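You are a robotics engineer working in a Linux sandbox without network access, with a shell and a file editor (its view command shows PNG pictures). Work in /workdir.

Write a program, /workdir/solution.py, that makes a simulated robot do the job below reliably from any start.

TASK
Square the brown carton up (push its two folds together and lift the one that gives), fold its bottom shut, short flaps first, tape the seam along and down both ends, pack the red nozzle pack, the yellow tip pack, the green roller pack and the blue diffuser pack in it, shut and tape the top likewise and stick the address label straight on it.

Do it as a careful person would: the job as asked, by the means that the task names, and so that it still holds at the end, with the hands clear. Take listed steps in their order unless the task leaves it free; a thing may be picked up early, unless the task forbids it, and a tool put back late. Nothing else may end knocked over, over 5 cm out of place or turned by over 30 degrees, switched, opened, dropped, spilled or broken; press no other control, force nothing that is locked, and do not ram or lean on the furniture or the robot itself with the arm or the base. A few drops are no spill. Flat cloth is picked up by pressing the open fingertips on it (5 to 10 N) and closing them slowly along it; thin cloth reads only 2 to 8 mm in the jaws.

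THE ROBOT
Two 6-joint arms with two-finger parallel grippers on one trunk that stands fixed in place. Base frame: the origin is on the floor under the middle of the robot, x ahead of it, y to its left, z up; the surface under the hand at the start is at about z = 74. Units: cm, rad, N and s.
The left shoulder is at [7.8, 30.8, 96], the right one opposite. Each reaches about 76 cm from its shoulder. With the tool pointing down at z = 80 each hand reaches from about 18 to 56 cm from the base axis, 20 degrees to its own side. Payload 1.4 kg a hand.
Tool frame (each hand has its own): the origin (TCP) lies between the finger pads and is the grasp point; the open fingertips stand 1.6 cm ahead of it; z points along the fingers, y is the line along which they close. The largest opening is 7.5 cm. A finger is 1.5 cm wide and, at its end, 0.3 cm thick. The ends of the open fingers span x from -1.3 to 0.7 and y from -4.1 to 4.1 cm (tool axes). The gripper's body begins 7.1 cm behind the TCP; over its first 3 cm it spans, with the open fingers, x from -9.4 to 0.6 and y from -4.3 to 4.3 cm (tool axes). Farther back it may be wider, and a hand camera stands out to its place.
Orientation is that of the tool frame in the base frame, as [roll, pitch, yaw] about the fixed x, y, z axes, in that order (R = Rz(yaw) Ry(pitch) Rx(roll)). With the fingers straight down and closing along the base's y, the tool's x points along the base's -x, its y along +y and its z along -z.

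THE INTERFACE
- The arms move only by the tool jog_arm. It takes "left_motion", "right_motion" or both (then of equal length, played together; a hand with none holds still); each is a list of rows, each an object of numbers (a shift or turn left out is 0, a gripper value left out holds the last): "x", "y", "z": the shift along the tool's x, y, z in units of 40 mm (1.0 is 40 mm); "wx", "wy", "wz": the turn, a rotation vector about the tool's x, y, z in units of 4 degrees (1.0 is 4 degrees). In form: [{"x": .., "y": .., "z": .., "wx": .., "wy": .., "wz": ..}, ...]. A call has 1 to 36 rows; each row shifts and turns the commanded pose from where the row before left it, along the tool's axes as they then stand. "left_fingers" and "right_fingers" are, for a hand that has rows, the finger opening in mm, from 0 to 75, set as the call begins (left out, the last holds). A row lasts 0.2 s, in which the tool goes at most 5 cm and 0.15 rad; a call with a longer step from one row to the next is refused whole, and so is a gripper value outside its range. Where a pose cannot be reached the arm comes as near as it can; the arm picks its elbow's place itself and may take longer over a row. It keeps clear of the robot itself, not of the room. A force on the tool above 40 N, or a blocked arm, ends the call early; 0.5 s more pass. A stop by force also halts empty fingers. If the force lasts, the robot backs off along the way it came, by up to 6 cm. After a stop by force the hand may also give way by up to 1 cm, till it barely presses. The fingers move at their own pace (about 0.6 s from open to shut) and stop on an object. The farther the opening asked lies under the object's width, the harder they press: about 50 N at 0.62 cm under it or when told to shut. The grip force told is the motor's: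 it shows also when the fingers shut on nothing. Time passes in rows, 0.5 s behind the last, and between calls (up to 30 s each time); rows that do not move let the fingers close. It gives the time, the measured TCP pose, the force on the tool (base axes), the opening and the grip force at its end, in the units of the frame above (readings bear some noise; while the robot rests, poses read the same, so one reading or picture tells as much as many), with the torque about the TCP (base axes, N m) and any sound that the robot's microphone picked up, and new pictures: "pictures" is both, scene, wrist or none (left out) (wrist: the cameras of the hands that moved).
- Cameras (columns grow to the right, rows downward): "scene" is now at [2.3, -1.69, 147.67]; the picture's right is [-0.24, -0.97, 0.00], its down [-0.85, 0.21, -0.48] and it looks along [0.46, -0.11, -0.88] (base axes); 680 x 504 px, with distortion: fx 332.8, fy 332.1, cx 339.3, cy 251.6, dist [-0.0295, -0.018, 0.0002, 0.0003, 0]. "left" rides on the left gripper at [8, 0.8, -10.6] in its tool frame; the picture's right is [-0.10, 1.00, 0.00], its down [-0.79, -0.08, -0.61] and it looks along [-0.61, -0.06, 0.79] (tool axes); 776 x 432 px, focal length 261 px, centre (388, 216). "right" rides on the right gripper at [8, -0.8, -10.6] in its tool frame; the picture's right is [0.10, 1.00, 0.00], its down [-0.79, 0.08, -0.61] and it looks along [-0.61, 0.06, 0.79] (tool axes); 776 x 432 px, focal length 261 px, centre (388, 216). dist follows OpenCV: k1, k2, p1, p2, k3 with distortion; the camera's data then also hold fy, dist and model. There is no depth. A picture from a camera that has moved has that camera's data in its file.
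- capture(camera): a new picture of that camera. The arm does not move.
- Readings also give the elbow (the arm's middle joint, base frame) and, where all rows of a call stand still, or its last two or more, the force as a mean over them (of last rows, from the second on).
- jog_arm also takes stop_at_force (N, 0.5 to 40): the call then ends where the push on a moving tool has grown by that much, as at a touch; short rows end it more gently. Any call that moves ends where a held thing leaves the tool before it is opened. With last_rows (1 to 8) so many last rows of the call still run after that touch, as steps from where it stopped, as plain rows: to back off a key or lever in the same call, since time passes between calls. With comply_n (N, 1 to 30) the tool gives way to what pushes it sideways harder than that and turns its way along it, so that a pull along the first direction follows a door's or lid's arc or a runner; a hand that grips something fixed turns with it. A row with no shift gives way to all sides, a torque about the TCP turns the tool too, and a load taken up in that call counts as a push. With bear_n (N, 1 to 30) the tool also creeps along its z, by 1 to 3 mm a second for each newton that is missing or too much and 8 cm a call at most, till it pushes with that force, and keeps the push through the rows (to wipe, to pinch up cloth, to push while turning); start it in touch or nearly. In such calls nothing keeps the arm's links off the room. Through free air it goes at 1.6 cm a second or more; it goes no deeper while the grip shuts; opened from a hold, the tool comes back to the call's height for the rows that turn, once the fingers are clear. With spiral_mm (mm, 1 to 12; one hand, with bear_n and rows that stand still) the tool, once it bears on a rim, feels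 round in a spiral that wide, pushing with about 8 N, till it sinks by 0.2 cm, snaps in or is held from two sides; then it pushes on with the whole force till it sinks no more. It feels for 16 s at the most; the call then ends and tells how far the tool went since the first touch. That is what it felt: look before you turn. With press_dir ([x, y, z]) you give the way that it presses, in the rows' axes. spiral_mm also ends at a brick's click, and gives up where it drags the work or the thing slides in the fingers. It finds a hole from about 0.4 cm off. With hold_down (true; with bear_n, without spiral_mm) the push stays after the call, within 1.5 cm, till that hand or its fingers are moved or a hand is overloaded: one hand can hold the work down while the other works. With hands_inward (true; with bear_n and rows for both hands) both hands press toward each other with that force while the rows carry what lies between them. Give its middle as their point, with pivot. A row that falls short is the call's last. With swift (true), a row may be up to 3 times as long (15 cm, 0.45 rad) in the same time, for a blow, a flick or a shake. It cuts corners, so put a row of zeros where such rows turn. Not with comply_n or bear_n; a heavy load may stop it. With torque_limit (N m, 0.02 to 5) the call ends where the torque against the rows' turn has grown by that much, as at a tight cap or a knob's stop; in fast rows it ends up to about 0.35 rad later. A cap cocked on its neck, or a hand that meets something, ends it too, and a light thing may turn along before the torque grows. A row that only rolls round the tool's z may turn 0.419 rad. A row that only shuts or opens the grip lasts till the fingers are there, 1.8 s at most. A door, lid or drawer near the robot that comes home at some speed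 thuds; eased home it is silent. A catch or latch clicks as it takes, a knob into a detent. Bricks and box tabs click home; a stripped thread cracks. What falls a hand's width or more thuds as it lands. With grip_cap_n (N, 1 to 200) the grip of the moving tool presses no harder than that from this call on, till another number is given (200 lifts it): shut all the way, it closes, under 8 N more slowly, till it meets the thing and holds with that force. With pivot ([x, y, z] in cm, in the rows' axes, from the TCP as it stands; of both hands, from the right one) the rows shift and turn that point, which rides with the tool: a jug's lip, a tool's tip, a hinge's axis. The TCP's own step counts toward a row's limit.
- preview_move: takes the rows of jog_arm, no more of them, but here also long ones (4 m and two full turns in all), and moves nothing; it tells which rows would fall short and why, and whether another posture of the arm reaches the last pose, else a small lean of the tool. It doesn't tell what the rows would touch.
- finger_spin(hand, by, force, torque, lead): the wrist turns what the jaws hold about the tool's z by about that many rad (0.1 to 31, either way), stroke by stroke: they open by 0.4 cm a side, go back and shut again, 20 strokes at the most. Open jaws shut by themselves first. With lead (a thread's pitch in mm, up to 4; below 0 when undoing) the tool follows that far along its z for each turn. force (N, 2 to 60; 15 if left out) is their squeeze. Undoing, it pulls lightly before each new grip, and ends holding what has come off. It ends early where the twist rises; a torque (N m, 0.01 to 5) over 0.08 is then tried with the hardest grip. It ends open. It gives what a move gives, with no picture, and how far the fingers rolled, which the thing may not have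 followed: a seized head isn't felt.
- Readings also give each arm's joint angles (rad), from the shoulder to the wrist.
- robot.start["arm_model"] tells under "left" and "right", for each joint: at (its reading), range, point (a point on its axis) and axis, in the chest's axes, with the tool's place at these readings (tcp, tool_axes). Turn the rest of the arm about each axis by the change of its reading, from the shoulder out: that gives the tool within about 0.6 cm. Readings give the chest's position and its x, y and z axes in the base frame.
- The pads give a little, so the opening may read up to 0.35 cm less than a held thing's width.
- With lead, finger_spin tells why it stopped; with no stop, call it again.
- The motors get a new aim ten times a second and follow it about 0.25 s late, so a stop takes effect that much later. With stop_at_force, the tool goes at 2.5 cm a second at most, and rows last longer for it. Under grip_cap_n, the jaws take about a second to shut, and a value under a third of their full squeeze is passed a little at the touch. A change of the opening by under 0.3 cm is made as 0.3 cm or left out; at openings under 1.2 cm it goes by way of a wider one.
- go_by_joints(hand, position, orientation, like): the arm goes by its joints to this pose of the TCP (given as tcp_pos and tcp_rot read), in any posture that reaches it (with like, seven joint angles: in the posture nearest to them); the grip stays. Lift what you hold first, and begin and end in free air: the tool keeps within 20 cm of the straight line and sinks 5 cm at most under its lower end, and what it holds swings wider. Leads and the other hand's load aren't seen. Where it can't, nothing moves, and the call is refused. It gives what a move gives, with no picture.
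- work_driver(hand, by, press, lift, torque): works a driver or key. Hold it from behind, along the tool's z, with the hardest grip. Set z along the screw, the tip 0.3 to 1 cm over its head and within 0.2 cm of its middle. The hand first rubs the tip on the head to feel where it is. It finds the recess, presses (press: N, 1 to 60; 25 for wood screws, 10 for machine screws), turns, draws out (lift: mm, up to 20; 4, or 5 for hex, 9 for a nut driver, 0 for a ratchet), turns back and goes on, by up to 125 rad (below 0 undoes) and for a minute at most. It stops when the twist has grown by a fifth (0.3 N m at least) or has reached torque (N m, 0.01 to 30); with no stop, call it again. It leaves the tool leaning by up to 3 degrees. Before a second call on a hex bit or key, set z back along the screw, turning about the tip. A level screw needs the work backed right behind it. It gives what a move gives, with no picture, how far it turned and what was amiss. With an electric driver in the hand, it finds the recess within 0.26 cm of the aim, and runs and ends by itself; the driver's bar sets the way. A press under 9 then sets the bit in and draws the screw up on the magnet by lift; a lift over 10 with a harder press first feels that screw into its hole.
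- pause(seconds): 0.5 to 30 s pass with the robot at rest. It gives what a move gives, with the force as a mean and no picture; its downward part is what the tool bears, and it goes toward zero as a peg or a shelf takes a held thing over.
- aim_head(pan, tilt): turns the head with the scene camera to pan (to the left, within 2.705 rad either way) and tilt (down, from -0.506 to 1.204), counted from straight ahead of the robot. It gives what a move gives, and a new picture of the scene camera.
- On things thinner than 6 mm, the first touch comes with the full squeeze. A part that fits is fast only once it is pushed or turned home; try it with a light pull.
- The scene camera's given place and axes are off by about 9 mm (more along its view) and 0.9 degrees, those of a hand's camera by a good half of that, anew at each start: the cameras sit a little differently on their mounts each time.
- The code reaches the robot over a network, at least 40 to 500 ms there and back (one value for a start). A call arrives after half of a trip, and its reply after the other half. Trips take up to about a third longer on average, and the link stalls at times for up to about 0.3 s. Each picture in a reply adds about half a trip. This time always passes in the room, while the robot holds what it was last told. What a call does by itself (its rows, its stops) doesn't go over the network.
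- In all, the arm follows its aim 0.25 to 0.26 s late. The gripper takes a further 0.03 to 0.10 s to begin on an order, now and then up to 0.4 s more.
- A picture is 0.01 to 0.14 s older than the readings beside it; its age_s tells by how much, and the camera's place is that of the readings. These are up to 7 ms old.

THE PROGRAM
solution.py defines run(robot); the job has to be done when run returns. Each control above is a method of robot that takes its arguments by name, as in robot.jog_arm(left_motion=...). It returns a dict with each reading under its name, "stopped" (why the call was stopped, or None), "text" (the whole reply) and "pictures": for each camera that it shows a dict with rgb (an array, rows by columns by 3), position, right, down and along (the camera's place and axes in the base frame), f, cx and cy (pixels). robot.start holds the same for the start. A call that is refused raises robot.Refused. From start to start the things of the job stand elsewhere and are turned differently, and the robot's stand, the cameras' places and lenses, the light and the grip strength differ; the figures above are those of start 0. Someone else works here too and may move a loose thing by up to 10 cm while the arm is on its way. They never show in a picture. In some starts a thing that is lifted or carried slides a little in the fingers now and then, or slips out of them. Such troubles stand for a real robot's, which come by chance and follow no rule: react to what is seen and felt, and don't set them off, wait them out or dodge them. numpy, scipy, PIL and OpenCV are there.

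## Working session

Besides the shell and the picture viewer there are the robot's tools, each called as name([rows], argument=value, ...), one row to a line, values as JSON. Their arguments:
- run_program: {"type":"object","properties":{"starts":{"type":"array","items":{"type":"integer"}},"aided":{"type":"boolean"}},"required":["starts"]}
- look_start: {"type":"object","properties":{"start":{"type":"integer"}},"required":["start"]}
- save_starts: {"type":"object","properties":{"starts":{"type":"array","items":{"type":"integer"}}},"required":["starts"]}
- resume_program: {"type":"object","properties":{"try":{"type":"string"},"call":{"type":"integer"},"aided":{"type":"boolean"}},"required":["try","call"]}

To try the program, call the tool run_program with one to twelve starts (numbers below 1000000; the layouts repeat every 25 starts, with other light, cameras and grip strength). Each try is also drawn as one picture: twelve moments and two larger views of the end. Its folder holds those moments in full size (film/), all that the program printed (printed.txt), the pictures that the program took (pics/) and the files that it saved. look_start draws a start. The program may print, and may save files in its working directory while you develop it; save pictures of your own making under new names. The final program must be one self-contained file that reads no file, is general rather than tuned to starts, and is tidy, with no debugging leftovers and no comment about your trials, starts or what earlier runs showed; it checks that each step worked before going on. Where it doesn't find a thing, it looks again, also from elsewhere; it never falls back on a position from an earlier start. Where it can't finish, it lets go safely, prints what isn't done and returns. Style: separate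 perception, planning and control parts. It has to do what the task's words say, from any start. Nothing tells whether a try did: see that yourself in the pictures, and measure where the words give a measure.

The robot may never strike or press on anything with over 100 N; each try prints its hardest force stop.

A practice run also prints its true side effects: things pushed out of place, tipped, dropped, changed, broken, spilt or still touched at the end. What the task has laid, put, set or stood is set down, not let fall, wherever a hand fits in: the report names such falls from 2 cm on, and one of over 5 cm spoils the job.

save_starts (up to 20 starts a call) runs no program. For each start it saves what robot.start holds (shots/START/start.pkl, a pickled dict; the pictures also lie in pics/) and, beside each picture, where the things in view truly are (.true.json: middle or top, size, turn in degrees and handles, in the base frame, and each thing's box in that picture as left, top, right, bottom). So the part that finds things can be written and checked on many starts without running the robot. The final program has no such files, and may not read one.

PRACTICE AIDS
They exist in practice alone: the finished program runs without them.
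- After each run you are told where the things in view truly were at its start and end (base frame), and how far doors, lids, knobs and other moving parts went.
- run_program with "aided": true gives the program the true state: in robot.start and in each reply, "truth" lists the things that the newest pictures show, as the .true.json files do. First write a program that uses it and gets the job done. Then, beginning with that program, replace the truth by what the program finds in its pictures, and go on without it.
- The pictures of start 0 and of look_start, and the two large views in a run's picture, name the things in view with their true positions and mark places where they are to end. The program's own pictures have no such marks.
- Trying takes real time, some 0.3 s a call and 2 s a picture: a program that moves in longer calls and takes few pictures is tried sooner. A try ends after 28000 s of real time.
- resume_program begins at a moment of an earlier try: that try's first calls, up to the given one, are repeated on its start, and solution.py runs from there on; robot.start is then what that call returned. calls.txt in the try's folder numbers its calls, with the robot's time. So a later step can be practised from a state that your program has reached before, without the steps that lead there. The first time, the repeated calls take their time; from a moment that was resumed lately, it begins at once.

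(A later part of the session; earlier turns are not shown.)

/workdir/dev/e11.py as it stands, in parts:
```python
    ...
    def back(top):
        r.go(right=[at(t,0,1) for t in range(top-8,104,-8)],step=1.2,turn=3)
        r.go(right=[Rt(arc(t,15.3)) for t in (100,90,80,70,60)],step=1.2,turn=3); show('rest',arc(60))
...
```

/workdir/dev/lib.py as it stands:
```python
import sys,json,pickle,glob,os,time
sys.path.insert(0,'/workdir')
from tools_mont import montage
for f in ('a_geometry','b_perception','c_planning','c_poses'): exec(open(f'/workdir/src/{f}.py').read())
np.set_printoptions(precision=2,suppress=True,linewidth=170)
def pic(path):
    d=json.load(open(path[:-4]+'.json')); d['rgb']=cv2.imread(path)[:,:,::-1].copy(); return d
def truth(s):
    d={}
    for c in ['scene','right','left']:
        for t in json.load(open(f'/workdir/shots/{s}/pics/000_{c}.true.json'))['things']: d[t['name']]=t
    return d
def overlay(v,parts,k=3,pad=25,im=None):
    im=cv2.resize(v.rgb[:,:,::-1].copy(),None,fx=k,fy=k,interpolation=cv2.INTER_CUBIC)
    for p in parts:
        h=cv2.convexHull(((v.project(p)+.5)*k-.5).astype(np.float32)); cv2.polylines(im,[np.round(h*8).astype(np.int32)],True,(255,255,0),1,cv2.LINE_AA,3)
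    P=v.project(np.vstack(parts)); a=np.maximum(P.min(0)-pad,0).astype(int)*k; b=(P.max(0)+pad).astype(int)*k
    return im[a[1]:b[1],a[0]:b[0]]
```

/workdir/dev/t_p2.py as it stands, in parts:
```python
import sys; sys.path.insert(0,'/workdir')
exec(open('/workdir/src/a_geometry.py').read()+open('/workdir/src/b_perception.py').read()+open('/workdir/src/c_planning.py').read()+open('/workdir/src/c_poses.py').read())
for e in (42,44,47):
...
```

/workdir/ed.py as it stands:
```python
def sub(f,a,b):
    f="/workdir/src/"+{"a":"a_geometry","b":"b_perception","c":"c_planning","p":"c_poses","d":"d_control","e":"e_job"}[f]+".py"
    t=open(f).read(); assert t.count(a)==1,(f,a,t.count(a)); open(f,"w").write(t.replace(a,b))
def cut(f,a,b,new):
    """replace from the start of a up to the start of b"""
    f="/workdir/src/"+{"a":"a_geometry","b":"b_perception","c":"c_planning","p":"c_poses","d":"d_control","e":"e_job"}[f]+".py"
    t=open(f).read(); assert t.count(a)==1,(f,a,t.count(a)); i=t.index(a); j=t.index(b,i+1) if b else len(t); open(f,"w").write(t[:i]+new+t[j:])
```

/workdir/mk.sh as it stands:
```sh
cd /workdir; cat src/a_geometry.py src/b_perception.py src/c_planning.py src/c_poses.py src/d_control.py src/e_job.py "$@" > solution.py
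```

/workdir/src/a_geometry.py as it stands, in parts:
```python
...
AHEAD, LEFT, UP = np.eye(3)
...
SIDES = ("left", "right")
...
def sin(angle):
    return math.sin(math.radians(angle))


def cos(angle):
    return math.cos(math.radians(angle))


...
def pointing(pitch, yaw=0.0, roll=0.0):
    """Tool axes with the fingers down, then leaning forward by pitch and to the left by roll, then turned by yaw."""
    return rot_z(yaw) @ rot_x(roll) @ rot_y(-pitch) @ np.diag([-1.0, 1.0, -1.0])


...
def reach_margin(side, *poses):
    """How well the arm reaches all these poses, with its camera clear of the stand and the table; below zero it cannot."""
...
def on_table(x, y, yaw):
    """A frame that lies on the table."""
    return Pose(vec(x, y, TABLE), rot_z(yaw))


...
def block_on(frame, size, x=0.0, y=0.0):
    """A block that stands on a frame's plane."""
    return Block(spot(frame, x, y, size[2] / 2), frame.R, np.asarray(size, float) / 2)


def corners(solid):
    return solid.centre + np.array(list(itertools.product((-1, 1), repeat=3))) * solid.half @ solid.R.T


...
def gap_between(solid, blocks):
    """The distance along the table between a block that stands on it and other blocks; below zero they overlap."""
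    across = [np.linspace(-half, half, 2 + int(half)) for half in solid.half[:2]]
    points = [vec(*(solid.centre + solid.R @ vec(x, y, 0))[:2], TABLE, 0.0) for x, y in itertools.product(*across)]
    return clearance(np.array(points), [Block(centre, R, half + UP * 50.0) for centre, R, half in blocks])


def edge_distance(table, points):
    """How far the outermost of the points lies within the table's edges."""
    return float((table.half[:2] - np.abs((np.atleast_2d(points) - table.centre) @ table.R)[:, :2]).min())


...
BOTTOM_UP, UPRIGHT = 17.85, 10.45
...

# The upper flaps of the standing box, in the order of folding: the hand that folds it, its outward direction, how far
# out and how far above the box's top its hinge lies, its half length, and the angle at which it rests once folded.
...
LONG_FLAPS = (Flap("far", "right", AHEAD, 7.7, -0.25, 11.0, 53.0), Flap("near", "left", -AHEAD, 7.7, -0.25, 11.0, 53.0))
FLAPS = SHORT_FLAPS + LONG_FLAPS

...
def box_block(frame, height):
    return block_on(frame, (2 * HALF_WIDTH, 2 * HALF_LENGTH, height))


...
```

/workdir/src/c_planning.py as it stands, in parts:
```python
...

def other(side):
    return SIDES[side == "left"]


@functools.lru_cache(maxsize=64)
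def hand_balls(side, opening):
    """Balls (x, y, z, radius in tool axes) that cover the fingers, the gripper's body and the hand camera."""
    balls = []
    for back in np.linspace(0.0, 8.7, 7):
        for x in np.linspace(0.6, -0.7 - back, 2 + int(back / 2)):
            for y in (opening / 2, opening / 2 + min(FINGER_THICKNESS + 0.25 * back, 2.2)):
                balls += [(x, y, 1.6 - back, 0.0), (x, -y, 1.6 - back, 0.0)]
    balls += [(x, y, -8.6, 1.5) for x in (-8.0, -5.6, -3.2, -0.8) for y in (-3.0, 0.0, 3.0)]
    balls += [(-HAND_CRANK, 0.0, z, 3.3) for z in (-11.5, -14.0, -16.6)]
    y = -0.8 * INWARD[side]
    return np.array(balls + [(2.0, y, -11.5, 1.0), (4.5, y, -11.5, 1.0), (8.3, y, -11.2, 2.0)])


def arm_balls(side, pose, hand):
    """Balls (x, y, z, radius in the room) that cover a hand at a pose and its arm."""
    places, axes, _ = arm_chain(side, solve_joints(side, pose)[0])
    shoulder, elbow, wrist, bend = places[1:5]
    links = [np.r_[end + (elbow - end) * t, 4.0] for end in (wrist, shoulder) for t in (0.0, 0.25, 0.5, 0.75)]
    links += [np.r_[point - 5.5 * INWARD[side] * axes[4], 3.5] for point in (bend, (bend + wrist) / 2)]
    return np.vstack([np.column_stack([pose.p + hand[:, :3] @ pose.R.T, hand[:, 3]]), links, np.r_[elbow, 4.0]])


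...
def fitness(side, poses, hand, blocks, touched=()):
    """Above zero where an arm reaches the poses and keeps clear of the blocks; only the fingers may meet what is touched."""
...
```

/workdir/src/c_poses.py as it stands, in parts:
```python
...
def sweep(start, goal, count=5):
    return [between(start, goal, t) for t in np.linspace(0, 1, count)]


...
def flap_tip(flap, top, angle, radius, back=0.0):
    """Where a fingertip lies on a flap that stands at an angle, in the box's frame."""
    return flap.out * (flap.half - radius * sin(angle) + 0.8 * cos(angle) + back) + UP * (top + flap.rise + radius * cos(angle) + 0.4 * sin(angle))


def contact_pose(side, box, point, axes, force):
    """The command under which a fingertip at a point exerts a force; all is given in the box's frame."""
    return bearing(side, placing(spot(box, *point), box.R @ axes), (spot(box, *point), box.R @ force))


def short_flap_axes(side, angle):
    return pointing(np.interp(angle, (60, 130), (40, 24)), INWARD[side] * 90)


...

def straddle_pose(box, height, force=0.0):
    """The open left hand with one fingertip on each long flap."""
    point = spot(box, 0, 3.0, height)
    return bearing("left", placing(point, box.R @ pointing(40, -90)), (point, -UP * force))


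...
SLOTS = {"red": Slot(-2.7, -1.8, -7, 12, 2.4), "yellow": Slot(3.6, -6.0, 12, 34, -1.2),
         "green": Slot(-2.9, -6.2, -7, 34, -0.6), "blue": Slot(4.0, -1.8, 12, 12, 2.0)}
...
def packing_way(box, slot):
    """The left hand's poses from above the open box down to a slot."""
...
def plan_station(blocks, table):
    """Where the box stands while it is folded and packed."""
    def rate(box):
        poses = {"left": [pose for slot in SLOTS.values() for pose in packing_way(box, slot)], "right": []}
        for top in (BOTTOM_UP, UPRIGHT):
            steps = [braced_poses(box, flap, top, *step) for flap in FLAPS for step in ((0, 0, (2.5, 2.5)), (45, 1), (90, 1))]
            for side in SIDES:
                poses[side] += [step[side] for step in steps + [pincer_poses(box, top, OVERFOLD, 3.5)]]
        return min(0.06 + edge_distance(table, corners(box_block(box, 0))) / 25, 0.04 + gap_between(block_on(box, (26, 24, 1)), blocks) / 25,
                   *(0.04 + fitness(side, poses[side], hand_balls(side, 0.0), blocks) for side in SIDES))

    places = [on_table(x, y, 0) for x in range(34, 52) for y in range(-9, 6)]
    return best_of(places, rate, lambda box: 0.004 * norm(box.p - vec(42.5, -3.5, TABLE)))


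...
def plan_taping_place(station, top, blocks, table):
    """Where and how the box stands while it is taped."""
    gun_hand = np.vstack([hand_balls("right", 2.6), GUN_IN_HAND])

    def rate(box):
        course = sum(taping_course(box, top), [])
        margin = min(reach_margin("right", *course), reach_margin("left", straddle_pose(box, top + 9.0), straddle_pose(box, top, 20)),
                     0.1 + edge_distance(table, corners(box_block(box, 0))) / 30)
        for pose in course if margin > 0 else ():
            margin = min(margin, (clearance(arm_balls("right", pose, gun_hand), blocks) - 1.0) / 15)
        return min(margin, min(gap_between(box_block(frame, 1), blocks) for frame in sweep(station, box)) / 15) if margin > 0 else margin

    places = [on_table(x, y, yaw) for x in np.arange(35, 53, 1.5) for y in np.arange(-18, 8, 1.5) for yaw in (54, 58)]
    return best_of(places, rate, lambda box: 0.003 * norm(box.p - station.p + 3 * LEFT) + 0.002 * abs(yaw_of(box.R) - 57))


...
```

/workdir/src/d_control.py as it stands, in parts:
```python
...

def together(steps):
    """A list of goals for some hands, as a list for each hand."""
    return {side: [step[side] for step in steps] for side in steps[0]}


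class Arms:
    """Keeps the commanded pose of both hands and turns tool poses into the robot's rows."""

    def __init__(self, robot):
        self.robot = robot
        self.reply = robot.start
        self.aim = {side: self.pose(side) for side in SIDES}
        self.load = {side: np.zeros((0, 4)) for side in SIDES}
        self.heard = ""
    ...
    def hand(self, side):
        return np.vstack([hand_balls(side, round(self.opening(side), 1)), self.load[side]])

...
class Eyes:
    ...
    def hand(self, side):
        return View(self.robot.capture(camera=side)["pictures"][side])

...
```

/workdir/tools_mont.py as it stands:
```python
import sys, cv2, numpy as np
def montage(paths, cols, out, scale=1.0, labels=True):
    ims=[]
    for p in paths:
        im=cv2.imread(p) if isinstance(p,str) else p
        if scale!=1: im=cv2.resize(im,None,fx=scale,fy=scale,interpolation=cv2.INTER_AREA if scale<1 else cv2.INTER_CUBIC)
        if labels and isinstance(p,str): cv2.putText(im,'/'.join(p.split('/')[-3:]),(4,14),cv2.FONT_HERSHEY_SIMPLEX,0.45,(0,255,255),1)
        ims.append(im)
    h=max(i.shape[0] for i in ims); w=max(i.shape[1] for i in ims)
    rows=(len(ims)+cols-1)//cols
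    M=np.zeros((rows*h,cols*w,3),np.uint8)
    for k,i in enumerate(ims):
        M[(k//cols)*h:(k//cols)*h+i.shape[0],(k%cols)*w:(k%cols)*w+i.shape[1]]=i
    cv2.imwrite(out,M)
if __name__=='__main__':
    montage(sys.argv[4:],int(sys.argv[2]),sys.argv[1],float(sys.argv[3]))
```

```bash
cd /workdir/dev; cat > t_fold.py <<'E'
from lib import *
def poses(box,flap,side,top,angle,effort,az,pitch,along,back=(0,0)):
    way = np.interp(angle, (0, 15, 75, 90), (10, 15, 70, 90))
    force = effort * np.interp(angle, (0, 15, 30, 45), (2.5, 4.8, 6.0, 6.6))
    tip = flap_tip(flap, top, angle, np.interp(angle, (45, 90), (5.8, 5.2)), back[0]) + LEFT*along
    wall = -flap.out * (flap.half + 0.8 + back[1]) + UP * (top + flap.rise - 1.8) + LEFT*along
    return {side: contact_pose(side, box, tip, pointing(np.interp(angle,(45,90),pitch),az[side]), -force * (flap.out * cos(way) + UP * sin(way))),
            other(side): contact_pose(other(side), box, wall, pointing(50,az[other(side)]), force * flap.out * cos(way))}
for top in (BOTTOM_UP,UPRIGHT):
  for box in (on_table(42.5,-7.5,58),on_table(44,-6,58),on_table(47,-6,54),on_table(51.5,-6,54)):
    for azl,pitch,along in ((-150,(45,30),3),(-140,(48,32),3),(-130,(50,35),3),(-120,(50,35),3),(-135,(45,30),0)):
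        az={'left':azl,'right':0}
        m={s:[] for s in SIDES}
        for flap,side in zip(LONG_FLAPS,SIDES):
            for a,e,b in ((0,0,(2.5,2.5)),(0,1,(0,0)),(45,1.3,(0,0)),(90,1.5,(0,0))):
                P=poses(box,flap,side,top,a,e,az,pitch,along,b)
                for s in SIDES: m[s].append(reach_margin(s,P[s]))
        print(top,box.p[:2],azl,pitch,along,'L',np.round(m['left'],2),'R %.2f'%min(m['right']))
E
python3 t_fold.py
```

```text
17.85 [42.5 -7.5] -150 (45, 30) 3 L [0.47 0.52 0.65 0.49 0.73 0.71 0.65 0.75] R 0.54
17.85 [42.5 -7.5] -140 (48, 32) 3 L [0.74 0.79 0.87 0.63 0.81 0.8  0.74 0.84] R 0.54
17.85 [42.5 -7.5] -130 (50, 35) 3 L [0.93 0.93 0.96 0.79 0.93 0.93 0.86 0.97] R 0.54
17.85 [42.5 -7.5] -120 (50, 35) 3 L [1.07 1.07 1.1  0.85 1.07 1.07 1.   1.11] R 0.54
17.85 [42.5 -7.5] -135 (45, 30) 0 L [0.54 0.58 0.71 0.41 0.87 0.87 0.8  0.91] R 0.62
17.85 [44. -6.] -150 (45, 30) 3 L [0.39 0.45 0.59 0.46 0.71 0.69 0.63 0.73] R 0.59
17.85 [44. -6.] -140 (48, 32) 3 L [0.66 0.72 0.84 0.61 0.79 0.78 0.71 0.82] R 0.59
17.85 [44. -6.] -130 (50, 35) 3 L [0.9  0.9  0.93 0.77 0.9  0.89 0.83 0.94] R 0.59
17.85 [44. -6.] -120 (50, 35) 3 L [1.03 1.03 1.07 0.83 1.03 1.03 0.96 1.08] R 0.59
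17.85 [44. -6.] -135 (45, 30) 0 L [0.47 0.52 0.66 0.38 0.85 0.84 0.77 0.88] R 0.68
17.85 [47. -6.] -150 (45, 30) 3 L [0.03 0.1  0.29 0.2  0.34 0.44 0.44 0.44] R 0.65
17.85 [47. -6.] -140 (48, 32) 3 L [0.3  0.38 0.57 0.36 0.61 0.69 0.66 0.69] R 0.65
17.85 [47. -6.] -130 (50, 35) 3 L [0.56 0.64 0.82 0.57 0.84 0.83 0.76 0.87] R 0.65
17.85 [47. -6.] -120 (50, 35) 3 L [0.74 0.81 0.98 0.66 0.96 0.95 0.88 0.99] R 0.65
17.85 [47. -6.] -135 (45, 30) 0 L [0.14 0.2  0.37 0.12 0.51 0.59 0.59 0.59] R 0.73
17.85 [51.5 -6. ] -150 (45, 30) 3 L [-0.31 -0.23 -0.05 -0.13 -0.01  0.08  0.08  0.08] R 0.70
17.85 [51.5 -6. ] -140 (48, 32) 3 L [-0.03  0.05  0.24  0.04  0.25  0.35  0.35  0.34] R 0.75
17.85 [51.5 -6. ] -130 (50, 35) 3 L [0.24 0.32 0.51 0.25 0.49 0.57 0.58 0.57] R 0.82
17.85 [51.5 -6. ] -120 (50, 35) 3 L [0.43 0.5  0.67 0.36 0.69 0.76 0.76 0.76] R 0.82
17.85 [51.5 -6. ] -135 (45, 30) 0 L [-0.19 -0.12  0.04 -0.19  0.16  0.24  0.25  0.24] R 0.65
10.45 [42.5 -7.5] -150 (45, 30) 3 L [0.75 0.8  0.81 0.74 0.56 0.55 0.52 0.56] R 0.36
10.45 [42.5 -7.5] -140 (48, 32) 3 L [0.84 0.84 0.87 0.9  0.56 0.55 0.53 0.56] R 0.36
10.45 [42.5 -7.5] -130 (50, 35) 3 L [0.93 0.93 0.92 0.88 0.56 0.55 0.54 0.56] R 0.36
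10.45 [42.5 -7.5] -120 (50, 35) 3 L [1.07 1.07 0.93 0.89 0.56 0.56 0.54 0.56] R 0.36
10.45 [42.5 -7.5] -135 (45, 30) 0 L [0.83 0.87 0.95 0.64 0.56 0.55 0.53 0.56] R 0.46
10.45 [44. -6.] -150 (45, 30) 3 L [0.67 0.73 0.8  0.71 0.56 0.54 0.52 0.56] R 0.43
10.45 [44. -6.] -140 (48, 32) 3 L [0.82 0.81 0.84 0.87 0.56 0.55 0.52 0.56] R 0.43
10.45 [44. -6.] -130 (50, 35) 3 L [0.9  0.9  0.91 0.88 0.56 0.55 0.53 0.56] R 0.43
10.45 [44. -6.] -120 (50, 35) 3 L [1.03 1.03 0.92 0.89 0.56 0.55 0.54 0.56] R 0.43
10.45 [44. -6.] -135 (45, 30) 0 L [0.75 0.8  0.93 0.61 0.56 0.55 0.53 0.56] R 0.52
10.45 [47. -6.] -150 (45, 30) 3 L [0.28 0.37 0.55 0.43 0.51 0.54 0.51 0.56] R 0.50
10.45 [47. -6.] -140 (48, 32) 3 L [0.56 0.65 0.78 0.6  0.56 0.54 0.51 0.56] R 0.50
10.45 [47. -6.] -130 (50, 35) 3 L [0.83 0.83 0.86 0.8  0.56 0.54 0.51 0.56] R 0.50
10.45 [47. -6.] -120 (50, 35) 3 L [0.96 0.95 0.89 0.86 0.56 0.55 0.52 0.56] R 0.50
10.45 [47. -6.] -135 (45, 30) 0 L [0.4  0.47 0.63 0.35 0.56 0.54 0.51 0.56] R 0.56
10.45 [51.5 -6. ] -150 (45, 30) 3 L [-0.07  0.02  0.2   0.09  0.14  0.24  0.24  0.24] R 0.56
10.45 [51.5 -6. ] -140 (48, 32) 3 L [0.21 0.3  0.49 0.27 0.41 0.5  0.51 0.5 ] R 0.56
10.45 [51.5 -6. ] -130 (50, 35) 3 L [0.49 0.57 0.75 0.47 0.56 0.54 0.51 0.56] R 0.56
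10.45 [51.5 -6. ] -120 (50, 35) 3 L [0.68 0.76 0.87 0.58 0.56 0.54 0.52 0.56] R 0.56
10.45 [51.5 -6. ] -135 (45, 30) 0 L [0.05 0.13 0.29 0.01 0.31 0.39 0.4  0.39] R 0.56
```

```bash
cd /workdir; cat > /tmp/e1.py <<'E'
from ed import sub,cut
cut('a','# The upper flaps of the standing box','FLAPS = SHORT_FLAPS + LONG_FLAPS','''# The upper flaps of the standing box, in the order of folding: the hand that folds it and that hand's azimuth, its outward
# direction, how far out and how far above the box's top its hinge lies, its half length, and its angle at rest once folded.
Flap = namedtuple("Flap", "name side azimuth out half rise reach rest")
SHORT_FLAPS = (Flap("left", "left", -90, LEFT, 11.15, -0.6, 7.4, 90.0), Flap("right", "right", 90, -LEFT, 11.15, -0.6, 7.4, 90.0))
LONG_FLAPS = (Flap("far", "left", -125, AHEAD, 7.7, -0.25, 11.0, 53.0), Flap("near", "right", 0, -AHEAD, 7.7, -0.25, 11.0, 53.0))
''')
cut('p','def short_flap_axes','def straddle_pose','''def flap_axes(flap, angle):
    return pointing(np.interp(angle, (60, 130), (40 if flap in SHORT_FLAPS else 45, 24)), flap.azimuth)


def pincer_poses(box, top, angle, force=0.0):
    """Both hands, each on its short flap."""
    return {flap.side: contact_pose(flap.side, box, flap_tip(flap, top, angle, 6.0), flap_axes(flap, angle),
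                                    -force * (flap.out * cos(angle) + UP * sin(angle))) for flap in SHORT_FLAPS}


def braced_poses(box, flap, top, angle, effort=0.0, back=(0.0, 0.0)):
    """One hand on a flap and the other against the opposite wall; each may stand back from there."""
    opposite, aside = FLAPS[FLAPS.index(flap) ^ 1], LEFT * 2.0 * (flap in LONG_FLAPS)
    way = np.interp(angle, (0, 15, 75, 90), (10, 15, 68, 88))
    force = effort * np.interp(angle, (0, 15, 30, 45), (2.5, 4.8, 6.0, 6.6))
    tip = flap_tip(flap, top, angle, np.interp(angle, (45, 90), (5.7, 5.2)), back[0]) + aside
    wall = opposite.out * (flap.half + 0.8 + back[1]) + UP * (top + flap.rise - 1.8) + aside
    return {flap.side: contact_pose(flap.side, box, tip, flap_axes(flap, angle), -force * (flap.out * cos(way) + UP * sin(way))),
            opposite.side: contact_pose(opposite.side, box, wall, flap_axes(opposite, 0), force * flap.out * cos(way))}


def folding_fitness(box, top, flaps, blocks):
    steps = [braced_poses(box, flap, top, *step) for flap in flaps for step in ((0, 0, (2.5, 2.5)), (45, 1), (90, 1.5))]
    return min(fitness(side, poses, hand_balls(side, 0.0), blocks) for side, poses in together(steps).items())


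''')
cut('p','''        poses = {"left": [pose for slot in SLOTS''','''    places = [on_table(x, y, 0) for x in range(34, 52)''','''        packing = [pose for slot in SLOTS.values() for pose in packing_way(box, slot)]
        return min(0.06 + edge_distance(table, corners(box_block(box, 0))) / 25, 0.04 + gap_between(block_on(box, (26, 24, 1)), blocks) / 25,
                   0.04 + fitness("left", packing, hand_balls("left", 0.0), blocks),
                   *(0.04 + folding_fitness(box, top, SHORT_FLAPS, blocks) for top in (BOTTOM_UP, UPRIGHT)))

''')
sub('p','''"""Where the box stands while it is folded and packed."""''','''"""Where the box stands while it is packed and its short flaps are folded."""''')
sub('p','''"""Where and how the box stands while it is taped."""''','''"""Where and how the box stands while its long flaps are folded and it is taped."""''')
sub('p','''        return min(margin, min(gap_between(box_block(frame, 1), blocks) for frame in sweep(station, box)) / 15) if margin > 0 else margin
''','''        if margin <= 0:
            return margin
        swept = min(gap_between(box_block(frame, 1), blocks) for frame in sweep(station, box))
        return min(margin, swept / 15, 0.04 + folding_fitness(box, top, LONG_FLAPS, blocks))
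''')
# together() is a planning helper now
cut('d','def together(steps)','class Arms','')
sub('c','def hand_balls','''def together(steps):
    """A list of goals for some hands, as a list for each hand."""
    return {side: [step[side] for step in steps] for side in steps[0]}


@@def hand_balls''')
s=open('src/c_planning.py').read()
import re
print(s[s.index('def other'):s.index('def arm_balls')])
E
python3 /tmp/e1.py; cat ed.py
```

```text
def other(side):
    return SIDES[side == "left"]


@functools.lru_cache(maxsize=64)
def together(steps):
    """A list of goals for some hands, as a list for each hand."""
    return {side: [step[side] for step in steps] for side in steps[0]}


@@def hand_balls(side, opening):
    """Balls (x, y, z, radius in tool axes) that cover the fingers, the gripper's body and the hand camera."""
    balls = []
    for back in np.linspace(0.0, 8.7, 7):
        for x in np.linspace(0.6, -0.7 - back, 2 + int(back / 2)):
            for y in (opening / 2, opening / 2 + min(FINGER_THICKNESS + 0.25 * back, 2.2)):
                balls += [(x, y, 1.6 - back, 0.0), (x, -y, 1.6 - back, 0.0)]
    balls += [(x, y, -8.6, 1.5) for x in (-8.0, -5.6, -3.2, -0.8) for y in (-3.0, 0.0, 3.0)]
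    balls += [(-HAND_CRANK, 0.0, z, 3.3) for z in (-11.5, -14.0, -16.6)]
    y = -0.8 * INWARD[side]
    return np.array(balls + [(2.0, y, -11.5, 1.0), (4.5, y, -11.5, 1.0), (8.3, y, -11.2, 2.0)])



def sub(f,a,b):
    f="/workdir/src/"+{"a":"a_geometry","b":"b_perception","c":"c_planning","p":"c_poses","d":"d_control","e":"e_job"}[f]+".py"
    t=open(f).read(); assert t.count(a)==1,(f,a,t.count(a)); open(f,"w").write(t.replace(a,b))
def cut(f,a,b,new):
    """replace from the start of a up to the start of b"""
    f="/workdir/src/"+{"a":"a_geometry","b":"b_perception","c":"c_planning","p":"c_poses","d":"d_control","e":"e_job"}[f]+".py"
    t=open(f).read(); assert t.count(a)==1,(f,a,t.count(a)); i=t.index(a); j=t.index(b,i+1) if b else len(t); open(f,"w").write(t[:i]+new+t[j:])
```

```bash
cd /workdir; wc -l src/*.py; grep -n "@@\|lru_cache\|^def together\|def hand_balls" src/*.py; cat ed.py; cat mkdev.py
```

```text
   308 src/a_geometry.py
   456 src/b_perception.py
   132 src/c_planning.py
   533 src/c_poses.py
   163 src/d_control.py
   727 src/e_job.py
  2319 total
src/c_planning.py:17:@functools.lru_cache(maxsize=64)
src/c_planning.py:18:def together(steps):
src/c_planning.py:23:@@def hand_balls(side, opening):
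src/c_poses.py:511:    @functools.lru_cache(maxsize=None)
def sub(f,a,b):
    f="/workdir/src/"+{"a":"a_geometry","b":"b_perception","c":"c_planning","p":"c_poses","d":"d_control","e":"e_job"}[f]+".py"
    t=open(f).read(); assert t.count(a)==1,(f,a,t.count(a)); open(f,"w").write(t.replace(a,b))
def cut(f,a,b,new):
    """replace from the start of a up to the start of b"""
    f="/workdir/src/"+{"a":"a_geometry","b":"b_perception","c":"c_planning","p":"c_poses","d":"d_control","e":"e_job"}[f]+".py"
    t=open(f).read(); assert t.count(a)==1,(f,a,t.count(a)); i=t.index(a); j=t.index(b,i+1) if b else len(t); open(f,"w").write(t[:i]+new+t[j:])
#!/usr/bin/env python3
# mkdev.py [stop_after] [run step|cNN|nNN] [extras]
import sys,glob,pickle,base64,subprocess
subprocess.run(['sh','/workdir/mk.sh','dev/wrap.py']+sys.argv[4:])
t=open('/workdir/solution.py').read()
if len(sys.argv)>1 and sys.argv[1]!='-': t=t.replace('STOP_AFTER = None','STOP_AFTER = '+sys.argv[1])
if len(sys.argv)>3 and sys.argv[2]!='-':
    d=glob.glob(f'/workdir/runs/{sys.argv[2]}*')[0]; S=pickle.load(open(d+'/states.pkl','rb')); key=sys.argv[3]
    if key[0]=='n':
        n=int(key[1:]); L={e[0]:e for e in pickle.load(open(d+'/log.pkl','rb'))}
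        s=list(max((s for s in S.values() if s[1]<=n),key=lambda s:s[1])); s[1]=n
        k=max(k for k in L if k<=n and 'left_tcp_pos' in L[k][3]); s[3]={a:b for a,b in L[k][3].items() if a!='truth'}
        aim=L[min(n+1,max(L))][4]
        s[2][1]['arms'][1]['aim']=('@dict',{h:('@nt','Pose',[('@np',v.tolist(),v.shape) for v in a]) for h,a in aim.items()})
        s[2][1]['eyes'][1]['head']=None
    else: s=S[int(key) if key.isdigit() else key]
    t=t.replace('RESUME = None','RESUME = '+repr(base64.b64encode(pickle.dumps(tuple(s),2)).decode())); print('resume',d,'call',s[1])
open('/workdir/solution.py','w').write(t); compile(t,'solution.py','exec')
```

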